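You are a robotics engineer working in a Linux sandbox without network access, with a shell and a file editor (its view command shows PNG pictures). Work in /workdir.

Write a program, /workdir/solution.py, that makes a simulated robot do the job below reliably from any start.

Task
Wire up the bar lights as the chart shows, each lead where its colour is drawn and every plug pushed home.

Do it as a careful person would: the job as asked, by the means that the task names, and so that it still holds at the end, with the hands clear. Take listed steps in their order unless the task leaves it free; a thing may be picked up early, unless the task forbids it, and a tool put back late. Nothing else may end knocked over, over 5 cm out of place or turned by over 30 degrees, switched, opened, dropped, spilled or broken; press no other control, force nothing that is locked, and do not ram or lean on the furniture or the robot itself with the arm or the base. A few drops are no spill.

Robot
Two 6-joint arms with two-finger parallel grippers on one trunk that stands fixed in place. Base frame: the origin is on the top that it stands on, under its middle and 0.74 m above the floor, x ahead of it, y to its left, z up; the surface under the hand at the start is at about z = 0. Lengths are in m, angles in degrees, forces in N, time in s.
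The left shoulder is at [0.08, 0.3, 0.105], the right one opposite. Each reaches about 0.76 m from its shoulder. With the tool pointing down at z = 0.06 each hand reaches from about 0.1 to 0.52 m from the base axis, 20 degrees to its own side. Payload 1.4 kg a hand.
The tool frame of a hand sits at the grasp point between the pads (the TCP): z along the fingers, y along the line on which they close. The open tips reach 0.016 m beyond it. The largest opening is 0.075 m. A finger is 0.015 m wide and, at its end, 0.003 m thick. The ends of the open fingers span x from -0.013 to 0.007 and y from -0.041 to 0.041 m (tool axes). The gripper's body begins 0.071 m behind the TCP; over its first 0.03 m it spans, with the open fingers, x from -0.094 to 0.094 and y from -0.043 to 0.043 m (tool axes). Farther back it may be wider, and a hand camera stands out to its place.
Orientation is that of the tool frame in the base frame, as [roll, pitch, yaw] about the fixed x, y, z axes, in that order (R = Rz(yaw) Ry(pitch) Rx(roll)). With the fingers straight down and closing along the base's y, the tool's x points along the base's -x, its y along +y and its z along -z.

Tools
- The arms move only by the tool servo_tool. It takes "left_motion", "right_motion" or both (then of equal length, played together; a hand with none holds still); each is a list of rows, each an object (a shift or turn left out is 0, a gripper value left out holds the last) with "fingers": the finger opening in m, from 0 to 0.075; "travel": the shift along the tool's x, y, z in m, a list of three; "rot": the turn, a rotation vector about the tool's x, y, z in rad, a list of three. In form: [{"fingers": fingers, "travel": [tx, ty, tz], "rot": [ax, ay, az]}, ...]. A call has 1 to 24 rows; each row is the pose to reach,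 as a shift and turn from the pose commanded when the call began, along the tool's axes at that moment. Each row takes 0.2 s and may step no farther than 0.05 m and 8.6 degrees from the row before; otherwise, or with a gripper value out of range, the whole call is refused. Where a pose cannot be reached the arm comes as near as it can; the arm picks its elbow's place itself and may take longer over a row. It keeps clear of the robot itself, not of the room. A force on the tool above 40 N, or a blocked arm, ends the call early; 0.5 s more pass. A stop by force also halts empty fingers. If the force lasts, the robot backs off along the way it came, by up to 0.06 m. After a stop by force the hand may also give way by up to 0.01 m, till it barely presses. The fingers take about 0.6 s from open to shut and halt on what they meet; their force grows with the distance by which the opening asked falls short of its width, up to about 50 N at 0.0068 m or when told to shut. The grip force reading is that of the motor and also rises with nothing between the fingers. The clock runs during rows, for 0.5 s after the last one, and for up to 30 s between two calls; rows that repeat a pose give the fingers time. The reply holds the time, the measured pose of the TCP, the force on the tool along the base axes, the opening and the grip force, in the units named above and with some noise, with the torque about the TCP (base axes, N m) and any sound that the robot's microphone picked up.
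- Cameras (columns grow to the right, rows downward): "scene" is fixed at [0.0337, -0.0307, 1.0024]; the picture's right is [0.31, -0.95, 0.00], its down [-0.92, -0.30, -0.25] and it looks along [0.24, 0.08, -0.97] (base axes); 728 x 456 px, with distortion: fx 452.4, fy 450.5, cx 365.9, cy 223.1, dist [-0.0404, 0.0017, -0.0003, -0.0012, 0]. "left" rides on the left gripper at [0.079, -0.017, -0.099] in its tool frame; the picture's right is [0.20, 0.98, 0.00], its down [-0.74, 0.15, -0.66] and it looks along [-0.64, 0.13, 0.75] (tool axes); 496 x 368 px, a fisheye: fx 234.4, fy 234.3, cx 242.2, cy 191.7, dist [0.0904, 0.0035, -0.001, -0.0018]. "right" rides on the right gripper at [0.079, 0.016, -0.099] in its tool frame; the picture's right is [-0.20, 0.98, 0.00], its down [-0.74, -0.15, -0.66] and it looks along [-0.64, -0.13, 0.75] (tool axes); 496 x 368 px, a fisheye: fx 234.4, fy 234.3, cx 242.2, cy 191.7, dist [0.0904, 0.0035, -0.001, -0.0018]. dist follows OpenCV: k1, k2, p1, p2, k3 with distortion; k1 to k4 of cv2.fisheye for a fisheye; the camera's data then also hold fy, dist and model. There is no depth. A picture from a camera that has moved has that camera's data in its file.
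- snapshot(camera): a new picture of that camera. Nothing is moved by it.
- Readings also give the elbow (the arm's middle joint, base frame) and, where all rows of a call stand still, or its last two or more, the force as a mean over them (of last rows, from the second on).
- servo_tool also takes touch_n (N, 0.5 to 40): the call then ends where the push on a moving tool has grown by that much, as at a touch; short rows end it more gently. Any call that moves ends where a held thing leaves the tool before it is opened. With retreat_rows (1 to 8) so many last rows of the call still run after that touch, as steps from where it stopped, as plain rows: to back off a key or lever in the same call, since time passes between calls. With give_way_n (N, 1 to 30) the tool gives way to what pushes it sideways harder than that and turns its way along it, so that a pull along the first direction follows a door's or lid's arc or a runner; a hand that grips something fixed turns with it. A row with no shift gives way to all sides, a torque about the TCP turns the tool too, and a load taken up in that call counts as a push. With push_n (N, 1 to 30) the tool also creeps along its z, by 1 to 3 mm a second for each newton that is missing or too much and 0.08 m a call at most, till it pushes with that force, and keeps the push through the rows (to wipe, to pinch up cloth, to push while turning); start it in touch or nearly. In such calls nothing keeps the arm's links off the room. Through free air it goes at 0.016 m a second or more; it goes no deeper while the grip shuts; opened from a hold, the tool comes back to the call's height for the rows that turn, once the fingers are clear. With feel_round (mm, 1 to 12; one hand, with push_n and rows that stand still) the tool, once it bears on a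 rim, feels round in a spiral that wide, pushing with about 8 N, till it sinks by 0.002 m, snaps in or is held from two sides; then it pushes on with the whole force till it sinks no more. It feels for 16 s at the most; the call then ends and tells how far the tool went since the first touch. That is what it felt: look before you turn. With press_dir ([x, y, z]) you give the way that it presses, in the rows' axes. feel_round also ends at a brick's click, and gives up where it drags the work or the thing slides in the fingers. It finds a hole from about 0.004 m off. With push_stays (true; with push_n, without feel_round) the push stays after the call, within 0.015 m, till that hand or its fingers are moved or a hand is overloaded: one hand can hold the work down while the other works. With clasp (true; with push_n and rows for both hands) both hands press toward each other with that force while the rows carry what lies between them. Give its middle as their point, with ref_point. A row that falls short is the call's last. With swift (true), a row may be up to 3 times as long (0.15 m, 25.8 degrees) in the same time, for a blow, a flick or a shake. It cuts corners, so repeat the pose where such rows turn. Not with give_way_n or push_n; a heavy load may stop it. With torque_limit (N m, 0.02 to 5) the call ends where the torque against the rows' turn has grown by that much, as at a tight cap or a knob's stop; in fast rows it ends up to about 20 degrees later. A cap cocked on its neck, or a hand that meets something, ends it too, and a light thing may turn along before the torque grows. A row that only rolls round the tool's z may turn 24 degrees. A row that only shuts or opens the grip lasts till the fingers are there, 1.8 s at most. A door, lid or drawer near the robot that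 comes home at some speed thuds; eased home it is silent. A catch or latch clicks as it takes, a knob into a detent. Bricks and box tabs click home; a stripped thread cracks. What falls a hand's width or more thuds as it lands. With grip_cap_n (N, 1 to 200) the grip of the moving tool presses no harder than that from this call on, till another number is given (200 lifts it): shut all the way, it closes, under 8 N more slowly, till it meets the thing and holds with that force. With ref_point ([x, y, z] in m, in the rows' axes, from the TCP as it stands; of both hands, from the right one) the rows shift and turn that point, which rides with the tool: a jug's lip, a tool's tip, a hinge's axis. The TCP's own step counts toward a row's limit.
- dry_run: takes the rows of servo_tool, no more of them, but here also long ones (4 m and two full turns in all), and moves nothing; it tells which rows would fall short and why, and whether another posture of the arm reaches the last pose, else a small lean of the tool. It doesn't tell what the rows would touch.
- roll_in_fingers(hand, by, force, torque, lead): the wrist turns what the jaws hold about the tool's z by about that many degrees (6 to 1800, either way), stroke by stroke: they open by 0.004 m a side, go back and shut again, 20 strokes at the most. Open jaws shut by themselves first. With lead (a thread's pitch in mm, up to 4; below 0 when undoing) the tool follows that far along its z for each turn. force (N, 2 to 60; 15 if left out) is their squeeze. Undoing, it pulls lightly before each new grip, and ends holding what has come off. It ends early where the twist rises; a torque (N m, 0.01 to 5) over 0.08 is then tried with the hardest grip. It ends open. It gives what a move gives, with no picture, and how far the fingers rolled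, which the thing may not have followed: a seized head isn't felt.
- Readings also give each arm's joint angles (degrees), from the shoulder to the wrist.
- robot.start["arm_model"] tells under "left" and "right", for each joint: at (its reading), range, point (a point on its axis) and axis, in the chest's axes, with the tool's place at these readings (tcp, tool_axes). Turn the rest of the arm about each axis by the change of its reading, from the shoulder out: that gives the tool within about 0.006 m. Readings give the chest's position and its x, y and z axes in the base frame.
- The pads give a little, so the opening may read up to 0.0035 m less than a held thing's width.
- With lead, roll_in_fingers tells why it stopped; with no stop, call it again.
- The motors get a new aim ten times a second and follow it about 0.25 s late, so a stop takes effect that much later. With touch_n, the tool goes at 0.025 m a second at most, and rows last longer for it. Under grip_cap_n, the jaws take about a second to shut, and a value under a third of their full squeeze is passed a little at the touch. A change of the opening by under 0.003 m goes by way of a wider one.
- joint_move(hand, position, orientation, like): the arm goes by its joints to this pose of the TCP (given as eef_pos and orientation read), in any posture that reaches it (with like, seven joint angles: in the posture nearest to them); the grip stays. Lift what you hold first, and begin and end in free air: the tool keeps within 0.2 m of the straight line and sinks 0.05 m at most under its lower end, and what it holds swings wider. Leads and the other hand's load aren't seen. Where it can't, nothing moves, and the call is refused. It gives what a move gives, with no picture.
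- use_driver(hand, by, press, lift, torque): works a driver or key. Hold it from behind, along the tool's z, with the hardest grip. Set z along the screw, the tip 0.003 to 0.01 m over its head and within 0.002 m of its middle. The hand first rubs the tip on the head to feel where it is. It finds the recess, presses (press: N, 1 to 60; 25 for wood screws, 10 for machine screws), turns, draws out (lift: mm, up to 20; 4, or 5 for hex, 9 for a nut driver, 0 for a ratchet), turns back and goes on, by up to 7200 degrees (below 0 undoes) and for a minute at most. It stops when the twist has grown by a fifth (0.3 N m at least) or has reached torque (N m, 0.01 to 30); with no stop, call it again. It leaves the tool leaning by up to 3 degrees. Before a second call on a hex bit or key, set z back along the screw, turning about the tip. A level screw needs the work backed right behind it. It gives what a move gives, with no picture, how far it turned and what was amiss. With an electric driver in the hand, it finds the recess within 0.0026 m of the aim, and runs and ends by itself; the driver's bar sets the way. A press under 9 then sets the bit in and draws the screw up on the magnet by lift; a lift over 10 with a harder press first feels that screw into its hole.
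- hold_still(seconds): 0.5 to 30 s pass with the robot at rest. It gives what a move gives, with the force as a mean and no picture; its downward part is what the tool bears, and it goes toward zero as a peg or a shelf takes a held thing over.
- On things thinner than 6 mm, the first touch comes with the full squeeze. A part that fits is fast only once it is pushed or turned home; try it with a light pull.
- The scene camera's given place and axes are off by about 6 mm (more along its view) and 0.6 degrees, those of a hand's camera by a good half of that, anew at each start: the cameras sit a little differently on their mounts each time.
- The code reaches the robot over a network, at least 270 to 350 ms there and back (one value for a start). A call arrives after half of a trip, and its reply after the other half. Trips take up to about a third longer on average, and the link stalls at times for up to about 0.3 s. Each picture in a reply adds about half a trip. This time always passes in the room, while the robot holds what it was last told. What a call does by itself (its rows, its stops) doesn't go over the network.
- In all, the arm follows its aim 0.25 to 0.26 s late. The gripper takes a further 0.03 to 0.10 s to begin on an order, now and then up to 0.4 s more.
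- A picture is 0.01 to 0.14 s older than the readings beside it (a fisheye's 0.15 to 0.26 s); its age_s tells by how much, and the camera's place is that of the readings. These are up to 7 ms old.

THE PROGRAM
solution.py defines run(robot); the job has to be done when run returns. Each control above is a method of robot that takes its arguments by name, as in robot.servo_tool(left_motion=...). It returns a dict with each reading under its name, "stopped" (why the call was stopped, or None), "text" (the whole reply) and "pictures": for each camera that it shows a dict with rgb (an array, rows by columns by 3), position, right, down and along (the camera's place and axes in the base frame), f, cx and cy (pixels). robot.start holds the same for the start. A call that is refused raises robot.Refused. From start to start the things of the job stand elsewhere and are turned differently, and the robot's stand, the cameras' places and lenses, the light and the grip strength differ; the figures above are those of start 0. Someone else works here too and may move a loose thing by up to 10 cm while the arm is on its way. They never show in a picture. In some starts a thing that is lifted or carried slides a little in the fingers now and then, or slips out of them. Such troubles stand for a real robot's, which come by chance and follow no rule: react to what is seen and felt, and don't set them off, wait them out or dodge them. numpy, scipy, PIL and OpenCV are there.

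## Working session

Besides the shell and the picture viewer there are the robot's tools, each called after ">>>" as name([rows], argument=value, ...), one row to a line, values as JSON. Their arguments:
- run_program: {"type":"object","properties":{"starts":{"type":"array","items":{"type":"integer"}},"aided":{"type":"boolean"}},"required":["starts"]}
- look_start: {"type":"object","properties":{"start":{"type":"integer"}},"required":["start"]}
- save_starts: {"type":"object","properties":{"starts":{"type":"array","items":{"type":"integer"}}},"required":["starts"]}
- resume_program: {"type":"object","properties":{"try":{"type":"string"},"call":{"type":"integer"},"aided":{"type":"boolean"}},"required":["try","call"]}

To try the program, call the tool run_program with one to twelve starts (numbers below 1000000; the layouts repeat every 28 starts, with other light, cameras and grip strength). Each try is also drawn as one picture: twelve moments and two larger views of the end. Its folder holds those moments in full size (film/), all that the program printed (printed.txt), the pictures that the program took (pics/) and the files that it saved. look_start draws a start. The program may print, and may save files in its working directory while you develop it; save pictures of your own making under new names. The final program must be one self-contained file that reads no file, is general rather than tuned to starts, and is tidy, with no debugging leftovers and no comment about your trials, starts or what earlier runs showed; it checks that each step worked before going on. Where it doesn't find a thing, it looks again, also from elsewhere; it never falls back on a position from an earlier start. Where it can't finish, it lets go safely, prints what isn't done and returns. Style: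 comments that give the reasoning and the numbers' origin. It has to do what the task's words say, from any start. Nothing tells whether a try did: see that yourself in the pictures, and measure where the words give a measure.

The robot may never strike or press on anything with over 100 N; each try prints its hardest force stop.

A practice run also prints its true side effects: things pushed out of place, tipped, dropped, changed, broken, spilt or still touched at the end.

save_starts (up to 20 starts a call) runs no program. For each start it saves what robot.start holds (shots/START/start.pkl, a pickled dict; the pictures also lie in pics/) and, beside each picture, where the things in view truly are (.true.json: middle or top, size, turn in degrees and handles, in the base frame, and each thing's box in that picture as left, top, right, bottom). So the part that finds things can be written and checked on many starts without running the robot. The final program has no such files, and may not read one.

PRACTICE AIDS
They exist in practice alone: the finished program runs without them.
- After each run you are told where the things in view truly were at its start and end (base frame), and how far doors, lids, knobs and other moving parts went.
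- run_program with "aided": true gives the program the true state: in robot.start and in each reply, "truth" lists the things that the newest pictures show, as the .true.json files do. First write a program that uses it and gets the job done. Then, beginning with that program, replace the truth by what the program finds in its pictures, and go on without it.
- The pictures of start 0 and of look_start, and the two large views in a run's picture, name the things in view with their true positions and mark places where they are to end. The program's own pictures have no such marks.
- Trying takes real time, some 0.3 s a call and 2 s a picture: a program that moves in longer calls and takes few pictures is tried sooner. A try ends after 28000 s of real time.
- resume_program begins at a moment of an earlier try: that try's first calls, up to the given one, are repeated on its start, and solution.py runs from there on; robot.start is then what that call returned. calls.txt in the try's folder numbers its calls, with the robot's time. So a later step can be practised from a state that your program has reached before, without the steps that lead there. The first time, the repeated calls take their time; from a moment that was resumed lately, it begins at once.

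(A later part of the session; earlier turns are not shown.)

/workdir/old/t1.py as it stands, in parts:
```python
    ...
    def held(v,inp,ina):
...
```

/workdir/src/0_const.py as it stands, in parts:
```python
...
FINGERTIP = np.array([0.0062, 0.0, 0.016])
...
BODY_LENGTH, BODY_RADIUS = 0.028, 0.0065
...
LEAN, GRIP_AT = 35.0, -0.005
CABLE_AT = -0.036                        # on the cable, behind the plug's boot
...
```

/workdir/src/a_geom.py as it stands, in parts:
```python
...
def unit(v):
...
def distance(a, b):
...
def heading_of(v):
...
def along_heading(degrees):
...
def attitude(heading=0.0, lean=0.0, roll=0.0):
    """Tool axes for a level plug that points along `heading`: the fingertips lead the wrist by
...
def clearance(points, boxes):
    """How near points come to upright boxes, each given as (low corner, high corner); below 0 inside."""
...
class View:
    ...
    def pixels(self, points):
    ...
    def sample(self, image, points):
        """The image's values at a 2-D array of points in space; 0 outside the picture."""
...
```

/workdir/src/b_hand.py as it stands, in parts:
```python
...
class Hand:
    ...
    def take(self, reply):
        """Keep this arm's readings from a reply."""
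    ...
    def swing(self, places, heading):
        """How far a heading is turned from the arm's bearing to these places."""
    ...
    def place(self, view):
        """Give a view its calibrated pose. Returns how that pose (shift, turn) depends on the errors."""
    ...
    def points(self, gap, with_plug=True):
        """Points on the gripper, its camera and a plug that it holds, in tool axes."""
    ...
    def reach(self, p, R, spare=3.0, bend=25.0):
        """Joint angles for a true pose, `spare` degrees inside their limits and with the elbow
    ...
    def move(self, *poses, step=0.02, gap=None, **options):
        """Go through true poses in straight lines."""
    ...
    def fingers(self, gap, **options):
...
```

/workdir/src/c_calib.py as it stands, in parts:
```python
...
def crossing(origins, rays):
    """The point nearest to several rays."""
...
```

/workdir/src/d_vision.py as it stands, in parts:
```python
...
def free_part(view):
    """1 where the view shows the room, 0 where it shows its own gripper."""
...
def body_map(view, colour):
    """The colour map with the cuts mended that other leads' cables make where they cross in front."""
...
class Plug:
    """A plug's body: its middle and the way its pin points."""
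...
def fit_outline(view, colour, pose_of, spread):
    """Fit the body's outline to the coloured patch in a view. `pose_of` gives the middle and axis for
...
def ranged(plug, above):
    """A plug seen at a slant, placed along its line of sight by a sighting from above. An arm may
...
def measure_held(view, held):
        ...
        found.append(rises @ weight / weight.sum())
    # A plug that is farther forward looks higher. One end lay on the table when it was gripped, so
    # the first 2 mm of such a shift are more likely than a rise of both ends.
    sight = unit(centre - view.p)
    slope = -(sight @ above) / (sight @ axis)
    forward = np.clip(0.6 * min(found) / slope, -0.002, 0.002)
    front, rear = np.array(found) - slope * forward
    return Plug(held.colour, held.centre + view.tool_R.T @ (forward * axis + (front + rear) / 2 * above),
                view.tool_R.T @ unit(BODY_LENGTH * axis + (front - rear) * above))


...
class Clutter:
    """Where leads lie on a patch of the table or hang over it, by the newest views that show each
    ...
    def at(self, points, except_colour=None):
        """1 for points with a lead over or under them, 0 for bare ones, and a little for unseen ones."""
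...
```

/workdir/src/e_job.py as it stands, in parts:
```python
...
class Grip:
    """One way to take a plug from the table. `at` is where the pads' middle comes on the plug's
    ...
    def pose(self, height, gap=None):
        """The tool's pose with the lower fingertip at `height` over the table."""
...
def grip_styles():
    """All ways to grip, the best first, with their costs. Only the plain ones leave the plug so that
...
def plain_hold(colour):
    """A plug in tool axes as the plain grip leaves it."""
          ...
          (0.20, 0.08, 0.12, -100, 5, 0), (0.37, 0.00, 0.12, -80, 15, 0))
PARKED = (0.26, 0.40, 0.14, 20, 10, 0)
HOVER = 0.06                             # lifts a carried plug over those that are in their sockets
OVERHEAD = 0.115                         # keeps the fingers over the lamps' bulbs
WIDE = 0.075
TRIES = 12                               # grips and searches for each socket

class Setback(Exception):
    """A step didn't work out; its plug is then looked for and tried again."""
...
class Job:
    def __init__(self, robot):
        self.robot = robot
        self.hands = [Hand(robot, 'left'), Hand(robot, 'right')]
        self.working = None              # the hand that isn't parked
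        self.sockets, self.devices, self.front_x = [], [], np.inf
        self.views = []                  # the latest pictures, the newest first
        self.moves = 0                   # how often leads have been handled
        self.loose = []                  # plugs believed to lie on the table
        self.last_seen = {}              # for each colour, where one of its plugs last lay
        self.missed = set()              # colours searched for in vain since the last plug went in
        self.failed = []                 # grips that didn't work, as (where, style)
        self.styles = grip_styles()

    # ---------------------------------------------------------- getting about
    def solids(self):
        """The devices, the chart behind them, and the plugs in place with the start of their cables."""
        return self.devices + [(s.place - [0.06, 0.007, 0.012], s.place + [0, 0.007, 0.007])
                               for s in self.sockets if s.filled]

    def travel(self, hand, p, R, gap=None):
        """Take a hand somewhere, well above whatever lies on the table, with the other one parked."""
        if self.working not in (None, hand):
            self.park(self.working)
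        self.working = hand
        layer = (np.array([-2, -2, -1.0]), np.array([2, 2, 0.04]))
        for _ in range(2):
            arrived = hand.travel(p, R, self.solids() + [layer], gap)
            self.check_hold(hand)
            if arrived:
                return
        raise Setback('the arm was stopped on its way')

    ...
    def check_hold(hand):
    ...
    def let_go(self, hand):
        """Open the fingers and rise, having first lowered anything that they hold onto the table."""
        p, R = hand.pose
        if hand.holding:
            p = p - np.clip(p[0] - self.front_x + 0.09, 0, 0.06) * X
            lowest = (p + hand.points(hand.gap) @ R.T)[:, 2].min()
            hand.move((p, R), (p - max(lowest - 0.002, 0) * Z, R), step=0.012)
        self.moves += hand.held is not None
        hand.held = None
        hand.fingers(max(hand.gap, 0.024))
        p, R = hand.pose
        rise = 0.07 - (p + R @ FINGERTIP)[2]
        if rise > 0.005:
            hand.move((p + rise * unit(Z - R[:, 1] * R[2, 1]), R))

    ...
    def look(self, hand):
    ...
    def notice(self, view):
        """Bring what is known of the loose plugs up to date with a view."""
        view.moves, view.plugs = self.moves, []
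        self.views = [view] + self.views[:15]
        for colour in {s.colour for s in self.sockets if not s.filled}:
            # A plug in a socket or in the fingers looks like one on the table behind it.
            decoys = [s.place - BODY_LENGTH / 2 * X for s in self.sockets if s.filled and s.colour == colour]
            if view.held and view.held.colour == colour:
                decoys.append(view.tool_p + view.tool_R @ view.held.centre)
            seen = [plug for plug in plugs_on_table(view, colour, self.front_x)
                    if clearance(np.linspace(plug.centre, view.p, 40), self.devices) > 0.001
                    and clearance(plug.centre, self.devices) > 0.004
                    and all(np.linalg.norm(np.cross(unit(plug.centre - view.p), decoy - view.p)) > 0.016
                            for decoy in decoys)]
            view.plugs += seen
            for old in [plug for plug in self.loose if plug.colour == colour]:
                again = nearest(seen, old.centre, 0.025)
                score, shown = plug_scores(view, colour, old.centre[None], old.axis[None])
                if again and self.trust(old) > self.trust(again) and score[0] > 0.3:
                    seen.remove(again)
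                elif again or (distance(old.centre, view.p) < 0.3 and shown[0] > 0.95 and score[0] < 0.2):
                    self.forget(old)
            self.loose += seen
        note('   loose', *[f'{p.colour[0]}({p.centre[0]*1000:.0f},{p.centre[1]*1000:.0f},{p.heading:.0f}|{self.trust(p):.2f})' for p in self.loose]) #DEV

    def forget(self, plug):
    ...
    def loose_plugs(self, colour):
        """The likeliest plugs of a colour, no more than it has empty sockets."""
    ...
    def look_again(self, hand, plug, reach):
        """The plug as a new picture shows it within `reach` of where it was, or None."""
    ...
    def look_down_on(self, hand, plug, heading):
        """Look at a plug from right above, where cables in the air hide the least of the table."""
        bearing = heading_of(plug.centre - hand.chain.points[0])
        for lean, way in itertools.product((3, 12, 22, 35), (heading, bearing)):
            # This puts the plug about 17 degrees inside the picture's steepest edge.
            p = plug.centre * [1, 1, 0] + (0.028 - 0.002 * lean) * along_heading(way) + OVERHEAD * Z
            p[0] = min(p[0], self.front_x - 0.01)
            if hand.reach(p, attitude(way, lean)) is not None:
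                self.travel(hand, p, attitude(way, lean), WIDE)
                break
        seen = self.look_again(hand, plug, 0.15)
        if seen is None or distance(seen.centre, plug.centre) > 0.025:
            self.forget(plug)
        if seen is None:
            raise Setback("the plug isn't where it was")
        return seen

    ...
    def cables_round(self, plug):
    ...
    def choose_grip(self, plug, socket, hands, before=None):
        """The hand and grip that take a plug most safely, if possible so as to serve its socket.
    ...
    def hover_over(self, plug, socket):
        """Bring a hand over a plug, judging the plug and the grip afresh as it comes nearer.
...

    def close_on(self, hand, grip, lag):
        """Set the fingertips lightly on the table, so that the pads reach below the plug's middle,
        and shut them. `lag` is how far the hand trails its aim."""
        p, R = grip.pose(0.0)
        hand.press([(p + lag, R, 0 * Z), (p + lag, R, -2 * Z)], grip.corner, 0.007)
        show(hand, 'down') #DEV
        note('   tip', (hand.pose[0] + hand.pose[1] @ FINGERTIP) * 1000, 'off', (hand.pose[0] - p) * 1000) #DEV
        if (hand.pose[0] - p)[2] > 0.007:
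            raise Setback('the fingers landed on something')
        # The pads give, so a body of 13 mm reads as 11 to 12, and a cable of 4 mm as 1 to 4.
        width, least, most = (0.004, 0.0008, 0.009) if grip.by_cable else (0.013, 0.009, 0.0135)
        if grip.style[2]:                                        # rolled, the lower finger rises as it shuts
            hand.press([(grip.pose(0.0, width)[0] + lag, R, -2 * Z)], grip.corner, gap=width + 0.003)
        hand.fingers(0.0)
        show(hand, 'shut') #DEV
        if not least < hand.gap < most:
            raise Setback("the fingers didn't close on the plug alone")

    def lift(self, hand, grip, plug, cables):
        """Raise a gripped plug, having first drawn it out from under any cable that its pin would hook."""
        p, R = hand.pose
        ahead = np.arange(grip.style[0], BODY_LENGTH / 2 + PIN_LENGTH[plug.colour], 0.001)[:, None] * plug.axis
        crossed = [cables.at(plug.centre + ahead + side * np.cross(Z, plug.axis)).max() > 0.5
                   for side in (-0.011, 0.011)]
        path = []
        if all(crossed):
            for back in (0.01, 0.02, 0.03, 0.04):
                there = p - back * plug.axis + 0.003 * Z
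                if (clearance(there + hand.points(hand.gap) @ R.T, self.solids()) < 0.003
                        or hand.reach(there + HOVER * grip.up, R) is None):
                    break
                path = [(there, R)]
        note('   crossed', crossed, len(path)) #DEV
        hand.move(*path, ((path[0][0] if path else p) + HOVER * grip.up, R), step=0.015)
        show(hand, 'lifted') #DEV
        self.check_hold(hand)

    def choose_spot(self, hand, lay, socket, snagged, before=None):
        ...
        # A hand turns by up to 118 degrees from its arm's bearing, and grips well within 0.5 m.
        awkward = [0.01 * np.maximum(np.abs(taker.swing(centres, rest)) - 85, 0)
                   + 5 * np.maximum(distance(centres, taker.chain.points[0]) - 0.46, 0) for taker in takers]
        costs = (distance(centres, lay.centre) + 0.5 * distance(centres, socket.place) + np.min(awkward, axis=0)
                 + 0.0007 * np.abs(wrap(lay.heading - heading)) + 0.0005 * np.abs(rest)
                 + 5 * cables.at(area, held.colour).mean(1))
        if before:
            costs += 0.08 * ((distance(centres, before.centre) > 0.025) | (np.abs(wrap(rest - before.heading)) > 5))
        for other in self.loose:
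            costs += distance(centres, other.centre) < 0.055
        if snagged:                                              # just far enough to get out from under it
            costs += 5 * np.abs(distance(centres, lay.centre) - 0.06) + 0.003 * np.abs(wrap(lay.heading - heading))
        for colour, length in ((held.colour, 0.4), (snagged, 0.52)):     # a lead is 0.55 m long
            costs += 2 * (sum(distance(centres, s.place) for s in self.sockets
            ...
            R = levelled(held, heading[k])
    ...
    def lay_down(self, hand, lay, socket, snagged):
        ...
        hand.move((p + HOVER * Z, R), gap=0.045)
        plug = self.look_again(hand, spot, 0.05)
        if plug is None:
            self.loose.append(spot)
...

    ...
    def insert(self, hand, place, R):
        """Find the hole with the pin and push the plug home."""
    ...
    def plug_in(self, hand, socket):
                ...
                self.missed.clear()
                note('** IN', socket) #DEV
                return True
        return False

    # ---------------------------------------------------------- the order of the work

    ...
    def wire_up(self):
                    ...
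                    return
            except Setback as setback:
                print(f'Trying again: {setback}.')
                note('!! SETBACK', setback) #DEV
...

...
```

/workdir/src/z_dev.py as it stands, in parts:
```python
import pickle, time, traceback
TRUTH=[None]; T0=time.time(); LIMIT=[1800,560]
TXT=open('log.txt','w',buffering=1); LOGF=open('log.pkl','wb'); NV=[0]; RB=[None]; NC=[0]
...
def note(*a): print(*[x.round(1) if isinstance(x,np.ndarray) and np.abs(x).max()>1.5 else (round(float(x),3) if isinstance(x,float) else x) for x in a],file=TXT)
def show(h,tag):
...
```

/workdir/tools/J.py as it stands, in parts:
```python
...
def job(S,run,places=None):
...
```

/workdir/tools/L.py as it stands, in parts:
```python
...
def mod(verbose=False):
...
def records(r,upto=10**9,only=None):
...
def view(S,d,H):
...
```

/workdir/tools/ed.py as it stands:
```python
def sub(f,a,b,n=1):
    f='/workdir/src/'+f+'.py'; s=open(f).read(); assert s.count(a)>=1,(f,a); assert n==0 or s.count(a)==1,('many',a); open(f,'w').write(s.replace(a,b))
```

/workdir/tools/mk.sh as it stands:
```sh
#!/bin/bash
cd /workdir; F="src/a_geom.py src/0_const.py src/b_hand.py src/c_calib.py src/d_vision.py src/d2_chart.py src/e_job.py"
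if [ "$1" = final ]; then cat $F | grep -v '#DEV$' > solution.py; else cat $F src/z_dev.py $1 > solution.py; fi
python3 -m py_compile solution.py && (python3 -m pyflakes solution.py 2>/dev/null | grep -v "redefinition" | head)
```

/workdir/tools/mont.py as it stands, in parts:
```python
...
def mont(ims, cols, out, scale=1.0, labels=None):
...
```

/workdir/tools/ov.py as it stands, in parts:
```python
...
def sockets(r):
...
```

View /workdir/v/b.png

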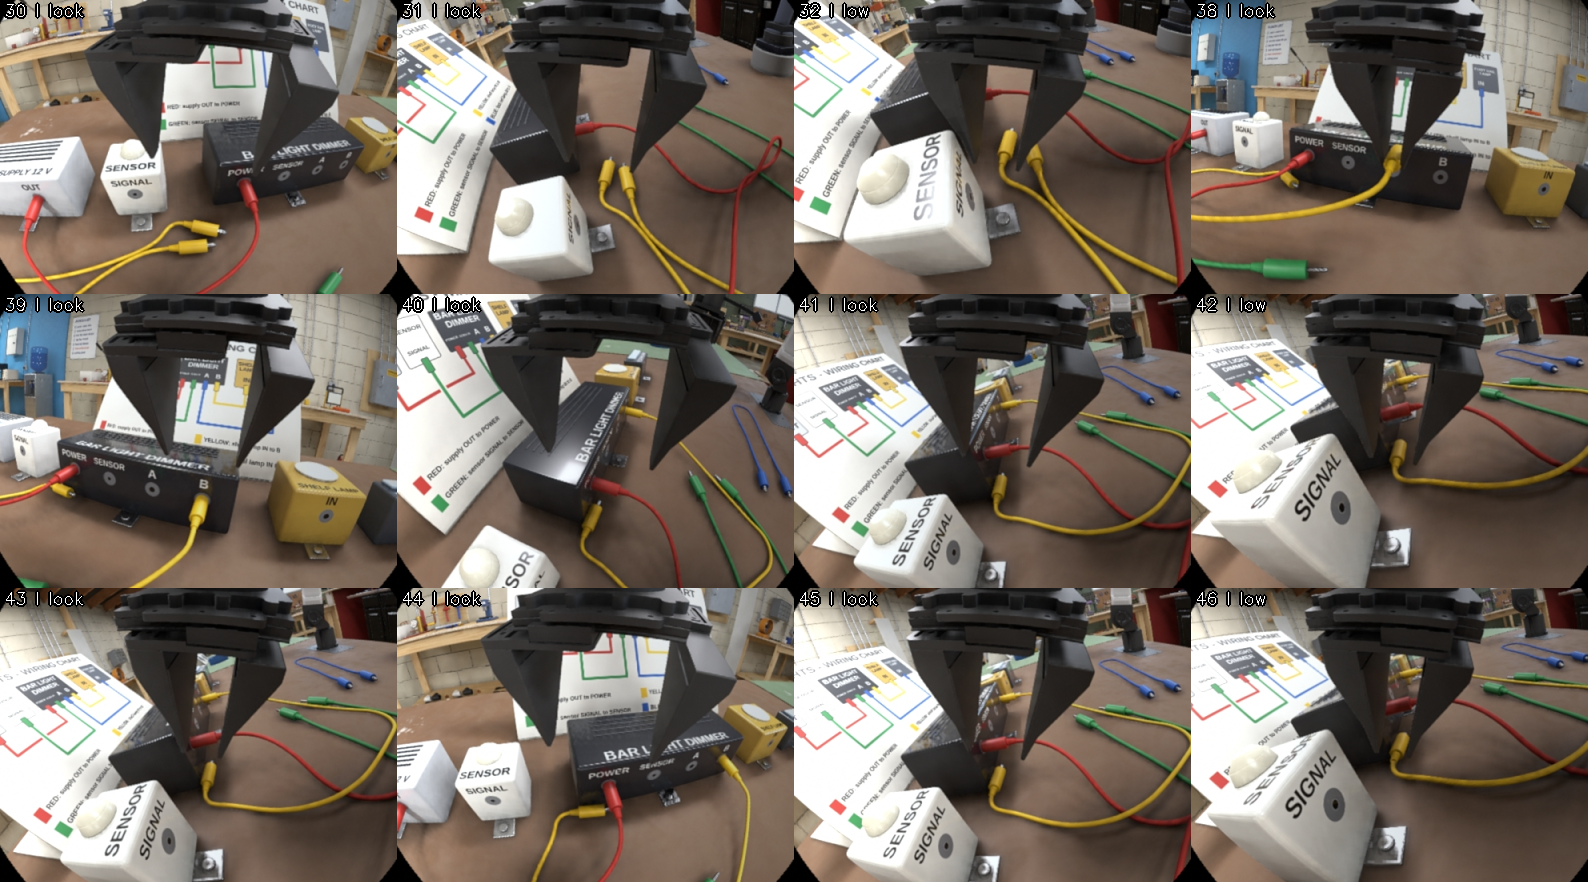

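```bash
cd /workdir; mkdir -p old/src_016; cp src/* old/src_016/; rm -rf runs/*/pics runs/00[2-9]_* runs/01[0-3]_*
cat > /tmp/e1.py <<'EOF'
from ed import sub
# --- constants
sub('0_const',"CAMERA_SIZE = 0.04\n","CAMERA_SIZE = 0.04\nWIDE = 0.075                             # the largest opening\n")
sub('e_job',"WIDE = 0.075\n","")
sub('0_const',"BODY_LENGTH, BODY_RADIUS = 0.028, 0.0065\n","BODY_LENGTH, BODY_RADIUS = 0.028, 0.0065\nBOOT_END = -0.022                        # from the body's middle to where the bare cable begins\n")
sub('0_const',"CABLE_AT = -0.036                        # on the cable, behind the plug's boot\n","CABLE_AT = (-0.038, -0.054, -0.07, -0.09)    # on the cable, for a plug that can't be got at\n")
sub('b_hand',"'fingers': float(gap)} for p, R, gap in part]","'fingers': float(min(gap, WIDE))}\n                      for p, R, gap in part]")
sub('b_hand',"self.read_p, self.read_R, 0.075","self.read_p, self.read_R, WIDE")
sub('a_geom',"    return np.array([np.cos(np.radians(degrees)), np.sin(np.radians(degrees)), 0.0])","    angle = np.radians(degrees)\n    return np.stack([np.cos(angle), np.sin(angle), np.zeros_like(angle)], -1)")
# --- plug with its cable
sub('d_vision','''    """A plug's body: its middle and the way its pin points."""

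    def __init__(self, colour, centre, axis, score=0.0, view=None):
        self.colour, self.centre, self.axis = colour, centre, axis
        self.score, self.view = score, view
''','''    """A plug's body: its middle, the way its pin points, and points along the start of its cable."""

    def __init__(self, colour, centre, axis, score=0.0, view=None, cable=()):
        self.colour, self.centre, self.axis = colour, centre, axis
        self.score, self.view, self.cable = score, view, cable
''')
sub('d_vision','''        return self.centre + self.axis * BODY_LENGTH / 2

''','''        return self.centre + self.axis * BODY_LENGTH / 2

    def hanging_from(self, at):
        """The plug as it would be with its cable straight from the place `at` on, or None if the
        cable isn't known well beyond that place."""
        k = round((BOOT_END - at) / TRACE_STEP)
        if k + 3 >= len(self.cable):
            return None
        axis = unit(self.cable[k - 2] - self.cable[k + 2])
        return Plug(self.colour, (self.cable[k] - at * axis) * [1, 1, 0] + self.centre[2] * Z, axis)

''')
sub('d_vision','''# ------------------------------------------------------------------ seeing plugs
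''','''# ------------------------------------------------------------------ seeing plugs

TRACE_STEP = 0.004                       # a cable's thickness

''')
sub('d_vision','''def plugs_on_table(view, colour, front_x):''','''def trace_cable(view, colour, centre, axis):
    """Points along the first 0.1 m of a plug's cable, as far as the view shows it."""
    cable = cv2.GaussianBlur(body_map(view, colour) * free_part(view), (0, 0), 1.5)
    path, heading = [centre + BOOT_END * axis], heading_of(-axis)
    turns = np.arange(-40.0, 41, 5)
    for _ in range(25):
        ways = along_heading(heading + turns)
        # Looking two steps ahead and shying at turns keeps it on its own strand at a crossing.
        strength = view.sample(cable, path[-1] + ways[:, None] * [[TRACE_STEP], [2 * TRACE_STEP]]).mean(1)
        best = (strength - 0.003 * np.abs(turns)).argmax()
        if strength[best] < 0.5:
            break
        path.append(path[-1] + TRACE_STEP * ways[best])
        heading += turns[best]
    return np.array(path)


def plugs_on_table(view, colour, front_x):''')
sub('d_vision','''    distance = np.linalg.norm(spots - view.p, axis=1)
    radius = thickness[rows, columns] * distance / view.focal[0]
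    keep = ((spots - view.p) @ view.R[:, 2] > 0) & (distance < 0.5) & (spots[:, 0] < front_x + 0.04)
    keep &= (radius > 0.0036) & (radius < 0.016)                 # a cable is 2 mm in radius
    cells = np.unique(np.round(spots[keep] / 0.002), axis=0) * 0.002
''','''    reach = distance(spots, view.p)
    radius = thickness[rows, columns] * reach / view.focal[0]
    likely = ((spots - view.p) @ view.R[:, 2] > 0) & (reach < 0.5) & (spots[:, 0] < front_x + 0.04)
    likely &= (radius > 0.0036) & (radius < 0.016)               # a cable is 2 mm in radius
    cells = np.unique(np.round(spots[likely] / 0.002), axis=0) * 0.002
''')
sub('d_vision',"np.tile([along_heading(h) for h in headings], (len(cells), 1))","np.tile(along_heading(headings), (len(cells), 1))")
sub('d_vision','''            plugs.append(Plug(colour, c, a if fits[0] > fits[1] else -a, float(fits.max()), view))
''','''            a = a if fits[0] > fits[1] else -a
            plugs.append(Plug(colour, c, a, float(fits.max()), view, trace_cable(view, colour, c, a)))
''')
sub('d_vision',"plug.axis, plug.score, plug.view)\n","plug.axis, plug.score, plug.view, above.cable)\n")
sub('d_vision',"if max(covered.values()) > 40 else None","if max(covered.values()) > 70 else None")
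sub('e_job',"np.array([along_heading(h) for h in (heading + rest) / 2])","along_heading((heading + rest) / 2)")
# --- grips
sub('e_job','''    """One way to take a plug from the table. `at` is where the pads' middle comes on the plug's
    axis, and `skew` how far the hand's heading is off the plug's (180: back to front)."""

    def __init__(self, plug, at, lean, roll, skew, gap):
        self.style = at, lean, roll, skew, gap
        self.gap, self.heading = gap, plug.heading + skew
        self.by_cable = at == CABLE_AT
''','''    """One way to take a plug from the table. `at` is where the pads' middle comes along the lead,
    and `skew` how far the hand's heading is off the lead's there (180: back to front)."""

    def __init__(self, plug, at, lean, roll, skew, gap):
        self.style = at, lean, roll, skew, gap
        self.by_cable, self.cable = at < BOOT_END, plug.cable
        self.plug = plug = plug.hanging_from(at) if self.by_cable else plug
        self.gap, self.heading = gap, plug.heading + skew
''')
sub('e_job','''    def swept(self):
        """Places where a cable would get under the fingers or between them."""
        outer = self.gap / 2 + 0.005
        across = np.linspace(-outer, outer, 17)
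        return (self.corner + np.linspace(-0.004, 0.013, 8)[:, None, None] * self.ahead
                + across[:, None] * np.cross(Z, self.ahead))
''','''    def crowding(self, cables):
        """The share of the place under and between the fingers that other cables take."""
        outer = self.gap / 2 + 0.005
        swept = (self.corner + np.linspace(-0.004, 0.013, 8)[:, None, None] * self.ahead
                 + np.linspace(-outer, outer, 17)[:, None] * np.cross(Z, self.ahead))
        if not self.by_cable:
            return cables.at(swept).mean()
        meant = distance(swept[..., None, :2], self.cable[:, :2]).min(-1) < 0.007
        return np.where(meant, cables.at(swept, self.plug.colour), cables.at(swept)).mean()
''')
sub('e_job',"(GRIP_AT, GRIP_AT - 0.003, 0.002, 0.008, CABLE_AT), (LEAN, 20, 6),","(GRIP_AT, GRIP_AT - 0.003, 0.002, 0.008, *CABLE_AT), (LEAN, 20, 6),")
sub('e_job',"plain = CABLE_AT < at <= GRIP_AT","plain = BOOT_END < at <= GRIP_AT")
sub('e_job',"0.6 * (at == CABLE_AT)\n","(0.4 - 5 * at) * (at < BOOT_END)\n")
sub('e_job','''        return Clutter(self.views, plug.centre - 0.07, plug.centre + 0.07, 0.0015, plug)''',
'''        known = np.array([plug.centre, *plug.cable])
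        return Clutter(self.views, known.min(0) - 0.045, known.max(0) + 0.045, 0.0015, plug)''')
sub('e_job','''            grip = Grip(plug, *style)
            cost += sum(0.4''','''            if style[0] < BOOT_END and plug.hanging_from(style[0]) is None:
                continue
            grip = Grip(plug, *style)
            cost += sum(0.4''')
sub('e_job',"6 * cables.at(grip.swept(), plug.colour if grip.by_cable else None).mean())","6 * grip.crowding(cables))")
sub('e_job','''            stages = [(grip.pose(height), gap) for height, gap in
''','''            if cost >= best[0]:
                continue
            stages = [(grip.pose(height), gap) for height, gap in
''')
sub('e_job',"abs(hand.swing(plug.centre, grip.heading)) > 135","abs(hand.swing(grip.corner, grip.heading)) > 135")
EOF
PYTHONPATH=tools python3 /tmp/e1.py && grep -n "low = hand.look" -B8 -A32 src/e_job.py | head -5; cat tools/load.py | head -40
```

```text
363-
364-    def pick_up(self, plug, socket):
365-        """Take a loose plug. Returns the hand that holds it, and the plug as it lay."""
366-        hand, above, plug, style = self.hover_over(plug, socket)
367-        grip, cables = Grip(plug, *style), self.cables_round(plug)
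import sys; sys.path.insert(0,'/workdir/tools')
import glob, pickle, json, types, os
import numpy as np, cv2
from mont import mont
def build(files):
    m=types.ModuleType('S'); exec(compile(''.join(open(f).read() for f in files),'S','exec'),m.__dict__); return m
class FakeRobot:
    def __init__(s,start): s.start=start
np.set_printoptions(precision=4,suppress=True,linewidth=200)
def views005(S,run):
    D=pickle.load(open(f'runs/{run}/log.pkl','rb')); L=D['log'][:34]; E=pickle.load(open(f'/tmp/err_{run}.pkl','rb'))
    rb=FakeRobot(D['start']); H=[S.Hand(rb,'left'),S.Hand(rb,'right')]; V=[]
    for h,e in zip(H,E): h.errors=e
    for l in L:
        h=H[l['cam']=='right']; h.take(l['read']); V.append(h.adopt(S.View(l['pic'])))
    return H,V
def grid(im,res,step,o=(0,0),col=(0,255,255)):
    im=im.copy()
    for k in range(-60,60):
        u=int(round((o[0]+k*step)/res)); v=int(round((o[1]+k*step)/res))
        if 0<=u<im.shape[1]: im[::4,u]=col if k else (0,0,255)
        if 0<=v<im.shape[0]: im[v,::4]=col if k else (0,0,255)
    return im
```

```bash
cd /workdir; cat > /tmp/e2.py <<'EOF'
from ed import sub
s=open('/workdir/src/e_job.py').read()
a=s.index("    def pick_up(self"); b=s.index("    def close_on(self")
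new='''    def closer_look(self, hand, plug, above):
        """The plug as a last, slanting view shows it, which tells best where it lies across the fingers."""
        low = hand.look()
        keep(low, 'low') #DEV

        def pose_of(d):
            return plug.centre + [d[0], d[1], 0], along_heading(plug.heading + d[2])

        params, share = fit_outline(low, plug.colour, pose_of, [0.003, 0.003, 3])
        note('   low fit', params[:2] * 1000, params[2], share) #DEV
        if share > 0.3:
            return ranged(Plug(plug.colour, *pose_of(params), view=low), above)
        # A springy cable may hold the plug's tail up; its outline then fits nowhere, but its colour shows.
        body = plug.centre + np.outer(np.linspace(-0.012, 0.012, 7), plug.axis) + 0.005 * np.arange(3)[:, None, None] * Z
        if low.sample(body_map(low, plug.colour), body).mean() < 0.1 and low.sample(free_part(low), body).mean() > 0.7:
            raise Setback('the plug has moved')
        return plug

    def pick_up(self, plug, socket):
        """Take a loose plug. Returns the hand that holds it, and the plug as it lay."""
        hand, above, plug, style = self.hover_over(plug, socket)
        grip, cables = Grip(plug, *style), self.cables_round(plug)
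        self.failed.append((plug.centre, style))                 # struck out again once the grip has worked
        hand.move(grip.pose(0.045), grip.pose(0.016), gap=grip.gap)
        show(hand, 'low') #DEV
        lag = grip.pose(0.016)[0] - hand.pose[0]
        if not grip.by_cable:
            grip = Grip(self.closer_look(hand, plug, above), *style)
        self.forget(plug)
        self.moves += 1
        self.close_on(hand, grip, lag)

        # The plug lies on the table, and so does the lower fingertip unless a cable is under it.
        p, R = hand.pose
        table = np.clip((p + R @ FINGERTIP)[2] - 0.0095 * abs(R[2, 1]), grip.table - 0.003, grip.table + 0.002)
        centre = grip.plug.centre * [1, 1, 0] + (table + BODY_RADIUS) * Z
        hand.held = Plug(plug.colour, R.T @ (centre - p) * [1, 0, 1], unit(R.T @ grip.plug.axis * [1, 0, 1]))
        hand.held_gap = hand.gap
        note('   hold', (hand.held.centre - plain_hold('red').centre) @ attitude(0, LEAN).T * 1000, np.degrees(np.arctan2(hand.held.axis[2], -hand.held.axis[0])), 'table', table * 1000, 'gap', hand.gap * 1000) #DEV
        self.lift(hand, grip, cables)
        self.failed.pop()
        return hand, grip.plug

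'''
open('/workdir/src/e_job.py','w').write(s[:a]+new+s[b:])
sub('e_job',"(0.004, 0.0008, 0.009) if grip.by_cable","(0.004, 0.0008, 0.0055) if grip.by_cable")
sub('e_job','''    def lift(self, hand, grip, plug, cables):
        """Raise a gripped plug, having first drawn it out from under any cable that its pin would hook."""
        p, R = hand.pose
''','''    def lift(self, hand, grip, cables):
        """Raise a gripped plug, having first drawn it out from under anything that its pin would hook."""
        (p, R), plug = hand.pose, grip.plug
''')
sub('e_job',"        if all(crossed):\n","        if all(crossed) or grip.by_cable:\n")
sub('e_job',"plug = self.look_again(hand, spot, 0.05)\n","plug = self.look_again(hand, spot, reach)\n")
sub('e_job','''        hand.held = None
        self.moves += 1
        hand.fingers(0.03)
''','''        reach = 0.04 + distance(hand.held.centre, FINGERTIP)     # held by its cable, a plug dangles
        hand.held = None
        self.moves += 1
        self.laid.append(spot)
        hand.fingers(0.03)
''')
sub('e_job',"        self.styles = grip_styles()\n","        self.laid = []                   # plugs as they were laid down\n        self.styles = grip_styles()\n")
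sub('e_job','''        for other in self.loose:
            costs += distance(centres, other.centre) < 0.055
''','''        for other in self.loose:
            costs += distance(centres, other.centre) < 0.055
        for earlier in self.laid:                                # what didn't help there may do so elsewhere
            costs += 0.15 * (earlier.colour == held.colour) * (distance(centres, earlier.centre) < 0.05)
''')
sub('d_vision',"view.tool_R.T @ unit(BODY_LENGTH * axis + (front - rear) * above))","view.tool_R.T @ unit(BODY_LENGTH * axis + (front - rear) * above), view=view)")
sub('e_job','''                note('** IN', socket) #DEV
                return True
''','''                note('** IN', socket) #DEV
                return True
            if hand.held.view is None:                           # not made out in the fingers, it may sit askew
                break
''')
sub('e_job',"clearance(plug.centre, self.devices) > 0.004\n","clearance(plug.centre, self.devices) > 0\n")
sub('e_job',"                    if clearance(np.linspace(plug.centre, view.p, 40), self.devices) > 0.001\n                    and clearance(plug.centre, self.devices) > 0\n","                    if clearance(np.linspace(plug.centre, view.p, 40), self.devices) > 0\n")
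sub('e_job',"TRIES = 12 ","TRIES = 18 ")
sub('e_job',"PARKED = (0.26, 0.40, 0.14, 20, 10, 0)","PARKED = (0.24, 0.47, 0.16, 40, 10, 0)")
sub('e_job','''        """The devices, the chart behind them, and the plugs in place with the start of their cables."""
        return self.devices + [(s.place - [0.06, 0.007, 0.012], s.place + [0, 0.007, 0.007])
                               for s in self.sockets if s.filled]
''','''        """The devices and the chart behind them, the arms' feet and the scene camera's mast, and the
        plugs in place with the start of their cables."""
        posts = [hand.chain.points[0] for hand in self.hands] + [0.1 * Z]
        return (self.devices + [(post - [0.06, 0.06, 0.2], post + [0.06, 0.06, 0.2]) for post in posts]
                + [(s.place - [0.06, 0.007, 0.012], s.place + [0, 0.007, 0.007]) for s in self.sockets if s.filled])
''')
sub('e_job','''        for _ in range(2):
            arrived = hand.travel(p, R, self.solids() + [layer], gap)
            self.check_hold(hand)
            if arrived:
                return
''','''        for near_enough in (0, 0.03):
            arrived = hand.travel(p, R, self.solids() + [layer], gap)
            self.check_hold(hand)
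            if arrived or distance(hand.pose[0], p) < near_enough:
                return
''')
sub('e_job','''        for lean, way in itertools.product((3, 12, 22, 35), (heading, bearing)):
            # This puts the plug about 17 degrees inside the picture's steepest edge.
            p = plug.centre * [1, 1, 0] + (0.028 - 0.002 * lean) * along_heading(way) + OVERHEAD * Z
            p[0] = min(p[0], self.front_x - 0.01)
            if hand.reach(p, attitude(way, lean)) is not None:
                self.travel(hand, p, attitude(way, lean), WIDE)
                break
''','''        for lean, way in itertools.product((3, 12, 22, 35), (heading, bearing, bearing + 70, bearing - 70)):
            # This puts the plug about 20 degrees inside the picture's steepest edge.
            p = plug.centre * [1, 1, 0] + (0.018 - 0.002 * lean) * along_heading(way) + OVERHEAD * Z
            p[0], R = min(p[0], self.front_x - 0.01), attitude(way, lean)
            if hand.reach(p, R) is not None and clearance(p + hand.points(WIDE) @ R.T, self.solids()) > 0.003:
                self.travel(hand, p, R, WIDE)
                break
''')
sub('e_job',"            except Setback as setback:\n                print(f'Trying again","            except (Setback, self.robot.Refused) as setback:\n                print(f'Trying again")
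sub('z_dev',"LIMIT=[1800,560]","LIMIT=[2200,800]")
EOF
PYTHONPATH=tools python3 /tmp/e2.py && tools/mk.sh && cat > tools/trc.py <<'EOF'
import sys; sys.path.insert(0,'/workdir/tools')
from J import *
S=mod(); ims=[]; names=[]
for a in sys.argv[1:]:
    run,idx=a.split(':'); idx=[int(i) for i in idx.split(',')]; J=job(S,run)
    for d in records(run,max(idx)+1,set(idx)):
        v=view(S,d,J.hands); im=cv2.resize(v.rgb[...,::-1],None,fx=2,fy=2,interpolation=cv2.INTER_CUBIC)
        for c in S.COLOURS:
            for p in S.plugs_on_table(v,c,J.front_x):
                for q in v.pixels(p.cable): cv2.circle(im,tuple((q*2+0.5).round().astype(int)),2,(255,255,255),-1)
                cv2.line(im,*[tuple((q*2+0.5).round().astype(int)) for q in v.pixels(np.array([p.centre,p.front]))],(0,0,0),2)
        ims.append(im[::-1,::-1][200:]); names.append(f'{run} {d["i"]}')
mont(ims,3,'/workdir/v/a.png',0.55,names)
EOF
python3 tools/trc.py 016_start19:30,40,44,72 016_start4:24,18 016_start11:92,93,142; python3 - <<'EOF'
import sys; sys.path.insert(0,'/workdir/tools')
from J import *
S=mod(); J=job(S,'016_start19')
for h in J.hands:
    x,y,z,hd,l,r=S.PARKED
    print(h.chain.points[0],h.reach(np.array([x,y*h.side,z]),S.attitude(hd*h.side,l,0)))
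    for pose in S.SURVEY+S.SEARCH:
        x,y,z,hd,l,r=pose; p=np.array([x,y*h.side,z]); R=S.attitude(hd*h.side,l,r*h.side)
        print(round(S.clearance(p+h.points(0.075)@R.T,J.solids()),3),end=' ')
EOF
```

```text
[0.06   0.2999 0.064 ] [-0.7538 -0.0773  1.7446  1.3001  1.561  -0.055 ]
0.076 0.097 0.098 0.035 0.043 0.098 0.06 0.074 0.045 0.039 0.1 0.02 0.033 0.076 0.058 0.061 0.035 [ 0.06   -0.3001  0.064 ] [-0.7531 -0.0778  1.7448  1.3002  1.5613 -0.0541]
0.075 0.096 0.098 0.035 0.043 0.095 0.06 0.073 0.046 0.039 0.1 0.02 0.034 0.073 0.059 0.062 0.035 
```

View /workdir/v/a.png

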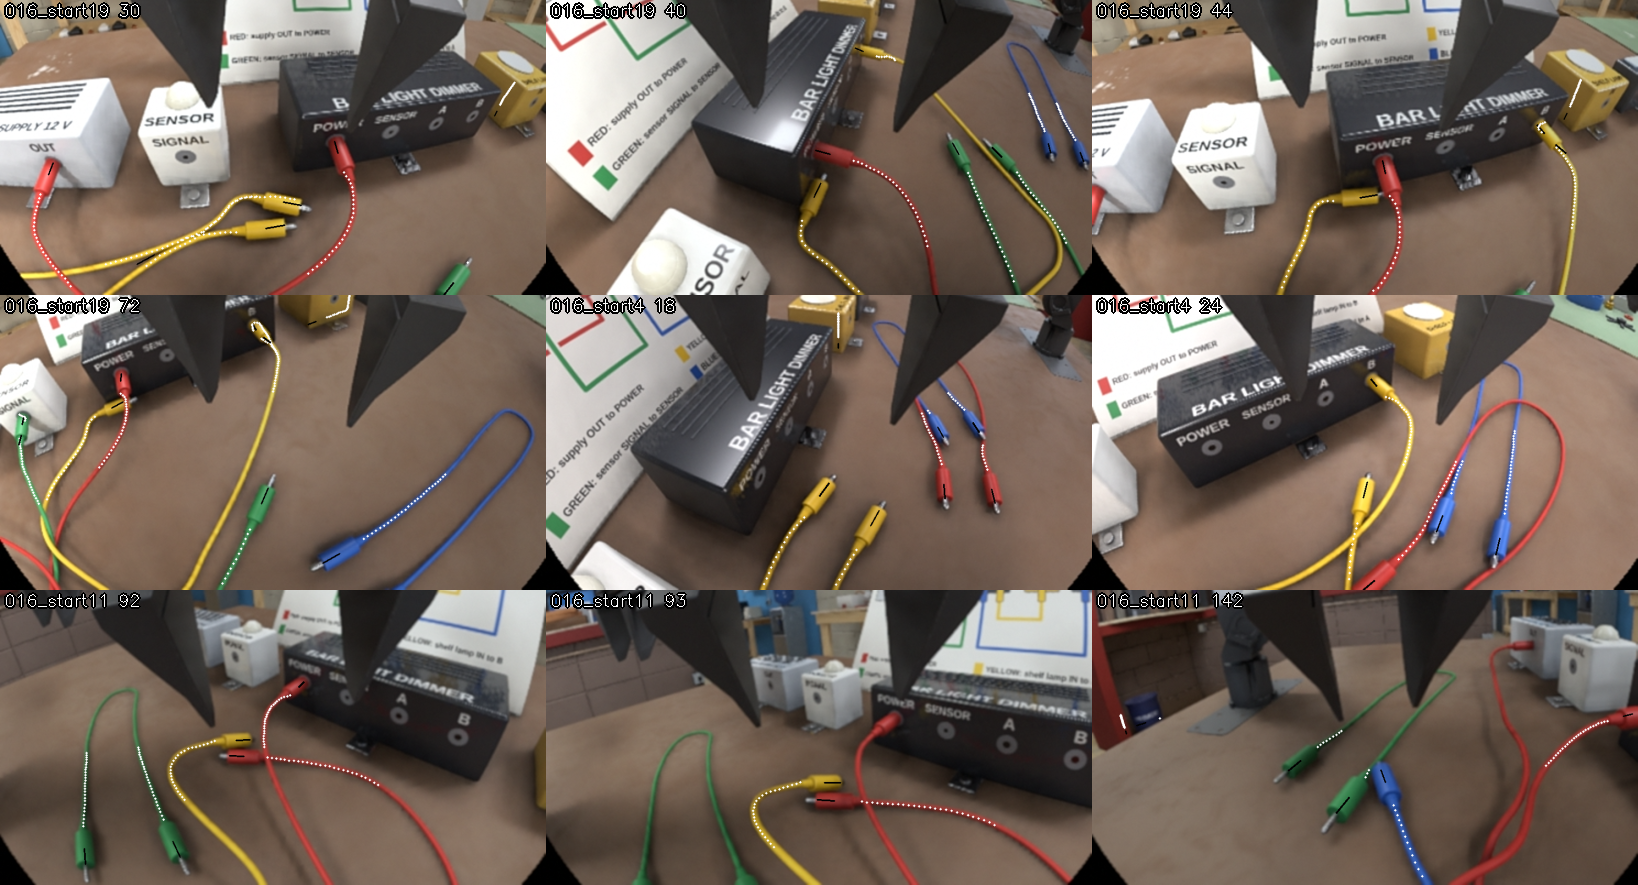

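```bash
cd /workdir; cat > /tmp/t1.py <<'EOF'
import sys; sys.path.insert(0,'/workdir/tools')
from J import *
S=mod(True); 
for run,idx,col,filled,sock in (('016_start19',[43,44],'yellow',[0,2,5],6),('016_start19',[39,40],'yellow',[0,2,5],6),('016_start11',[91,92],'red',[2,6],0)):
    S.note=lambda *a:None
    J=job(S,run)
    for k in filled: J.sockets[k].filled=True
    for d in records(run,max(idx)+1,set(idx)): J.notice(view(S,d,J.hands))
    S.note=print
    p=J.loose_plugs(col)[0]; print(p.centre,p.heading,len(p.cable))
    for k in range(3):
        t=time.time(); h,g=J.choose_grip(p,J.sockets[sock],J.hands); print(time.time()-t,g.corner,g.heading); J.failed.append((p.centre,g.style))
EOF
python3 /tmp/t1.py
```

```text
[0.4381 0.123  0.0065] -96.80283147842317 26
  grip left [-0.07, 20.0, 0.0, 0.0, 0.03] 2.01
2.1078038215637207 [0.4048 0.1774 0.0065] -23.052236239248234
  grip left [-0.054, 35.0, 12.0, 0.0, 0.03] 2.04
2.568847894668579 [0.4197 0.1716 0.0065] -24.2980627568866
  grip left [-0.09, 20.0, 0.0, 0.0, 0.03] 2.1
2.7538301944732666 [0.3869 0.1864 0.0065] -26.80283147842303
[0.4418 0.1276 0.0065] -93.45479494519738 18
  grip left [-0.054, 35.0, 0.0, 0.0, 0.03] 2.03
2.2681174278259277 [0.4186 0.1732 0.0065] -19.70419970602259
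  grip left [-0.07, 20.0, 0.0, 0.0, 0.03] 2.13
2.46109676361084 [0.4037 0.179  0.0065] -24.706582933186763
  grip left [-0.038, 35.0, 24.0, 0.0, 0.03] 2.23
2.979736328125 [0.434  0.168  0.0065] -47.171291085764274
[0.3548 0.157  0.0065] 126.30352086119936 26
  grip right [-0.005, 6.0, -12.0, 0.0, 0.021] 1.45
0.22445392608642578 [0.3607 0.149  0.0065] 126.30352086119936
  grip right [-0.008, 6.0, -12.0, 0.0, 0.021] 1.6
0.35232090950012207 [0.3625 0.1466 0.0065] 126.30352086119936
  grip right [0.002, 20.0, -12.0, 0.0, 0.021] 1.97
0.36383056640625 [0.3565 0.1546 0.0065] 126.30352086119936
```

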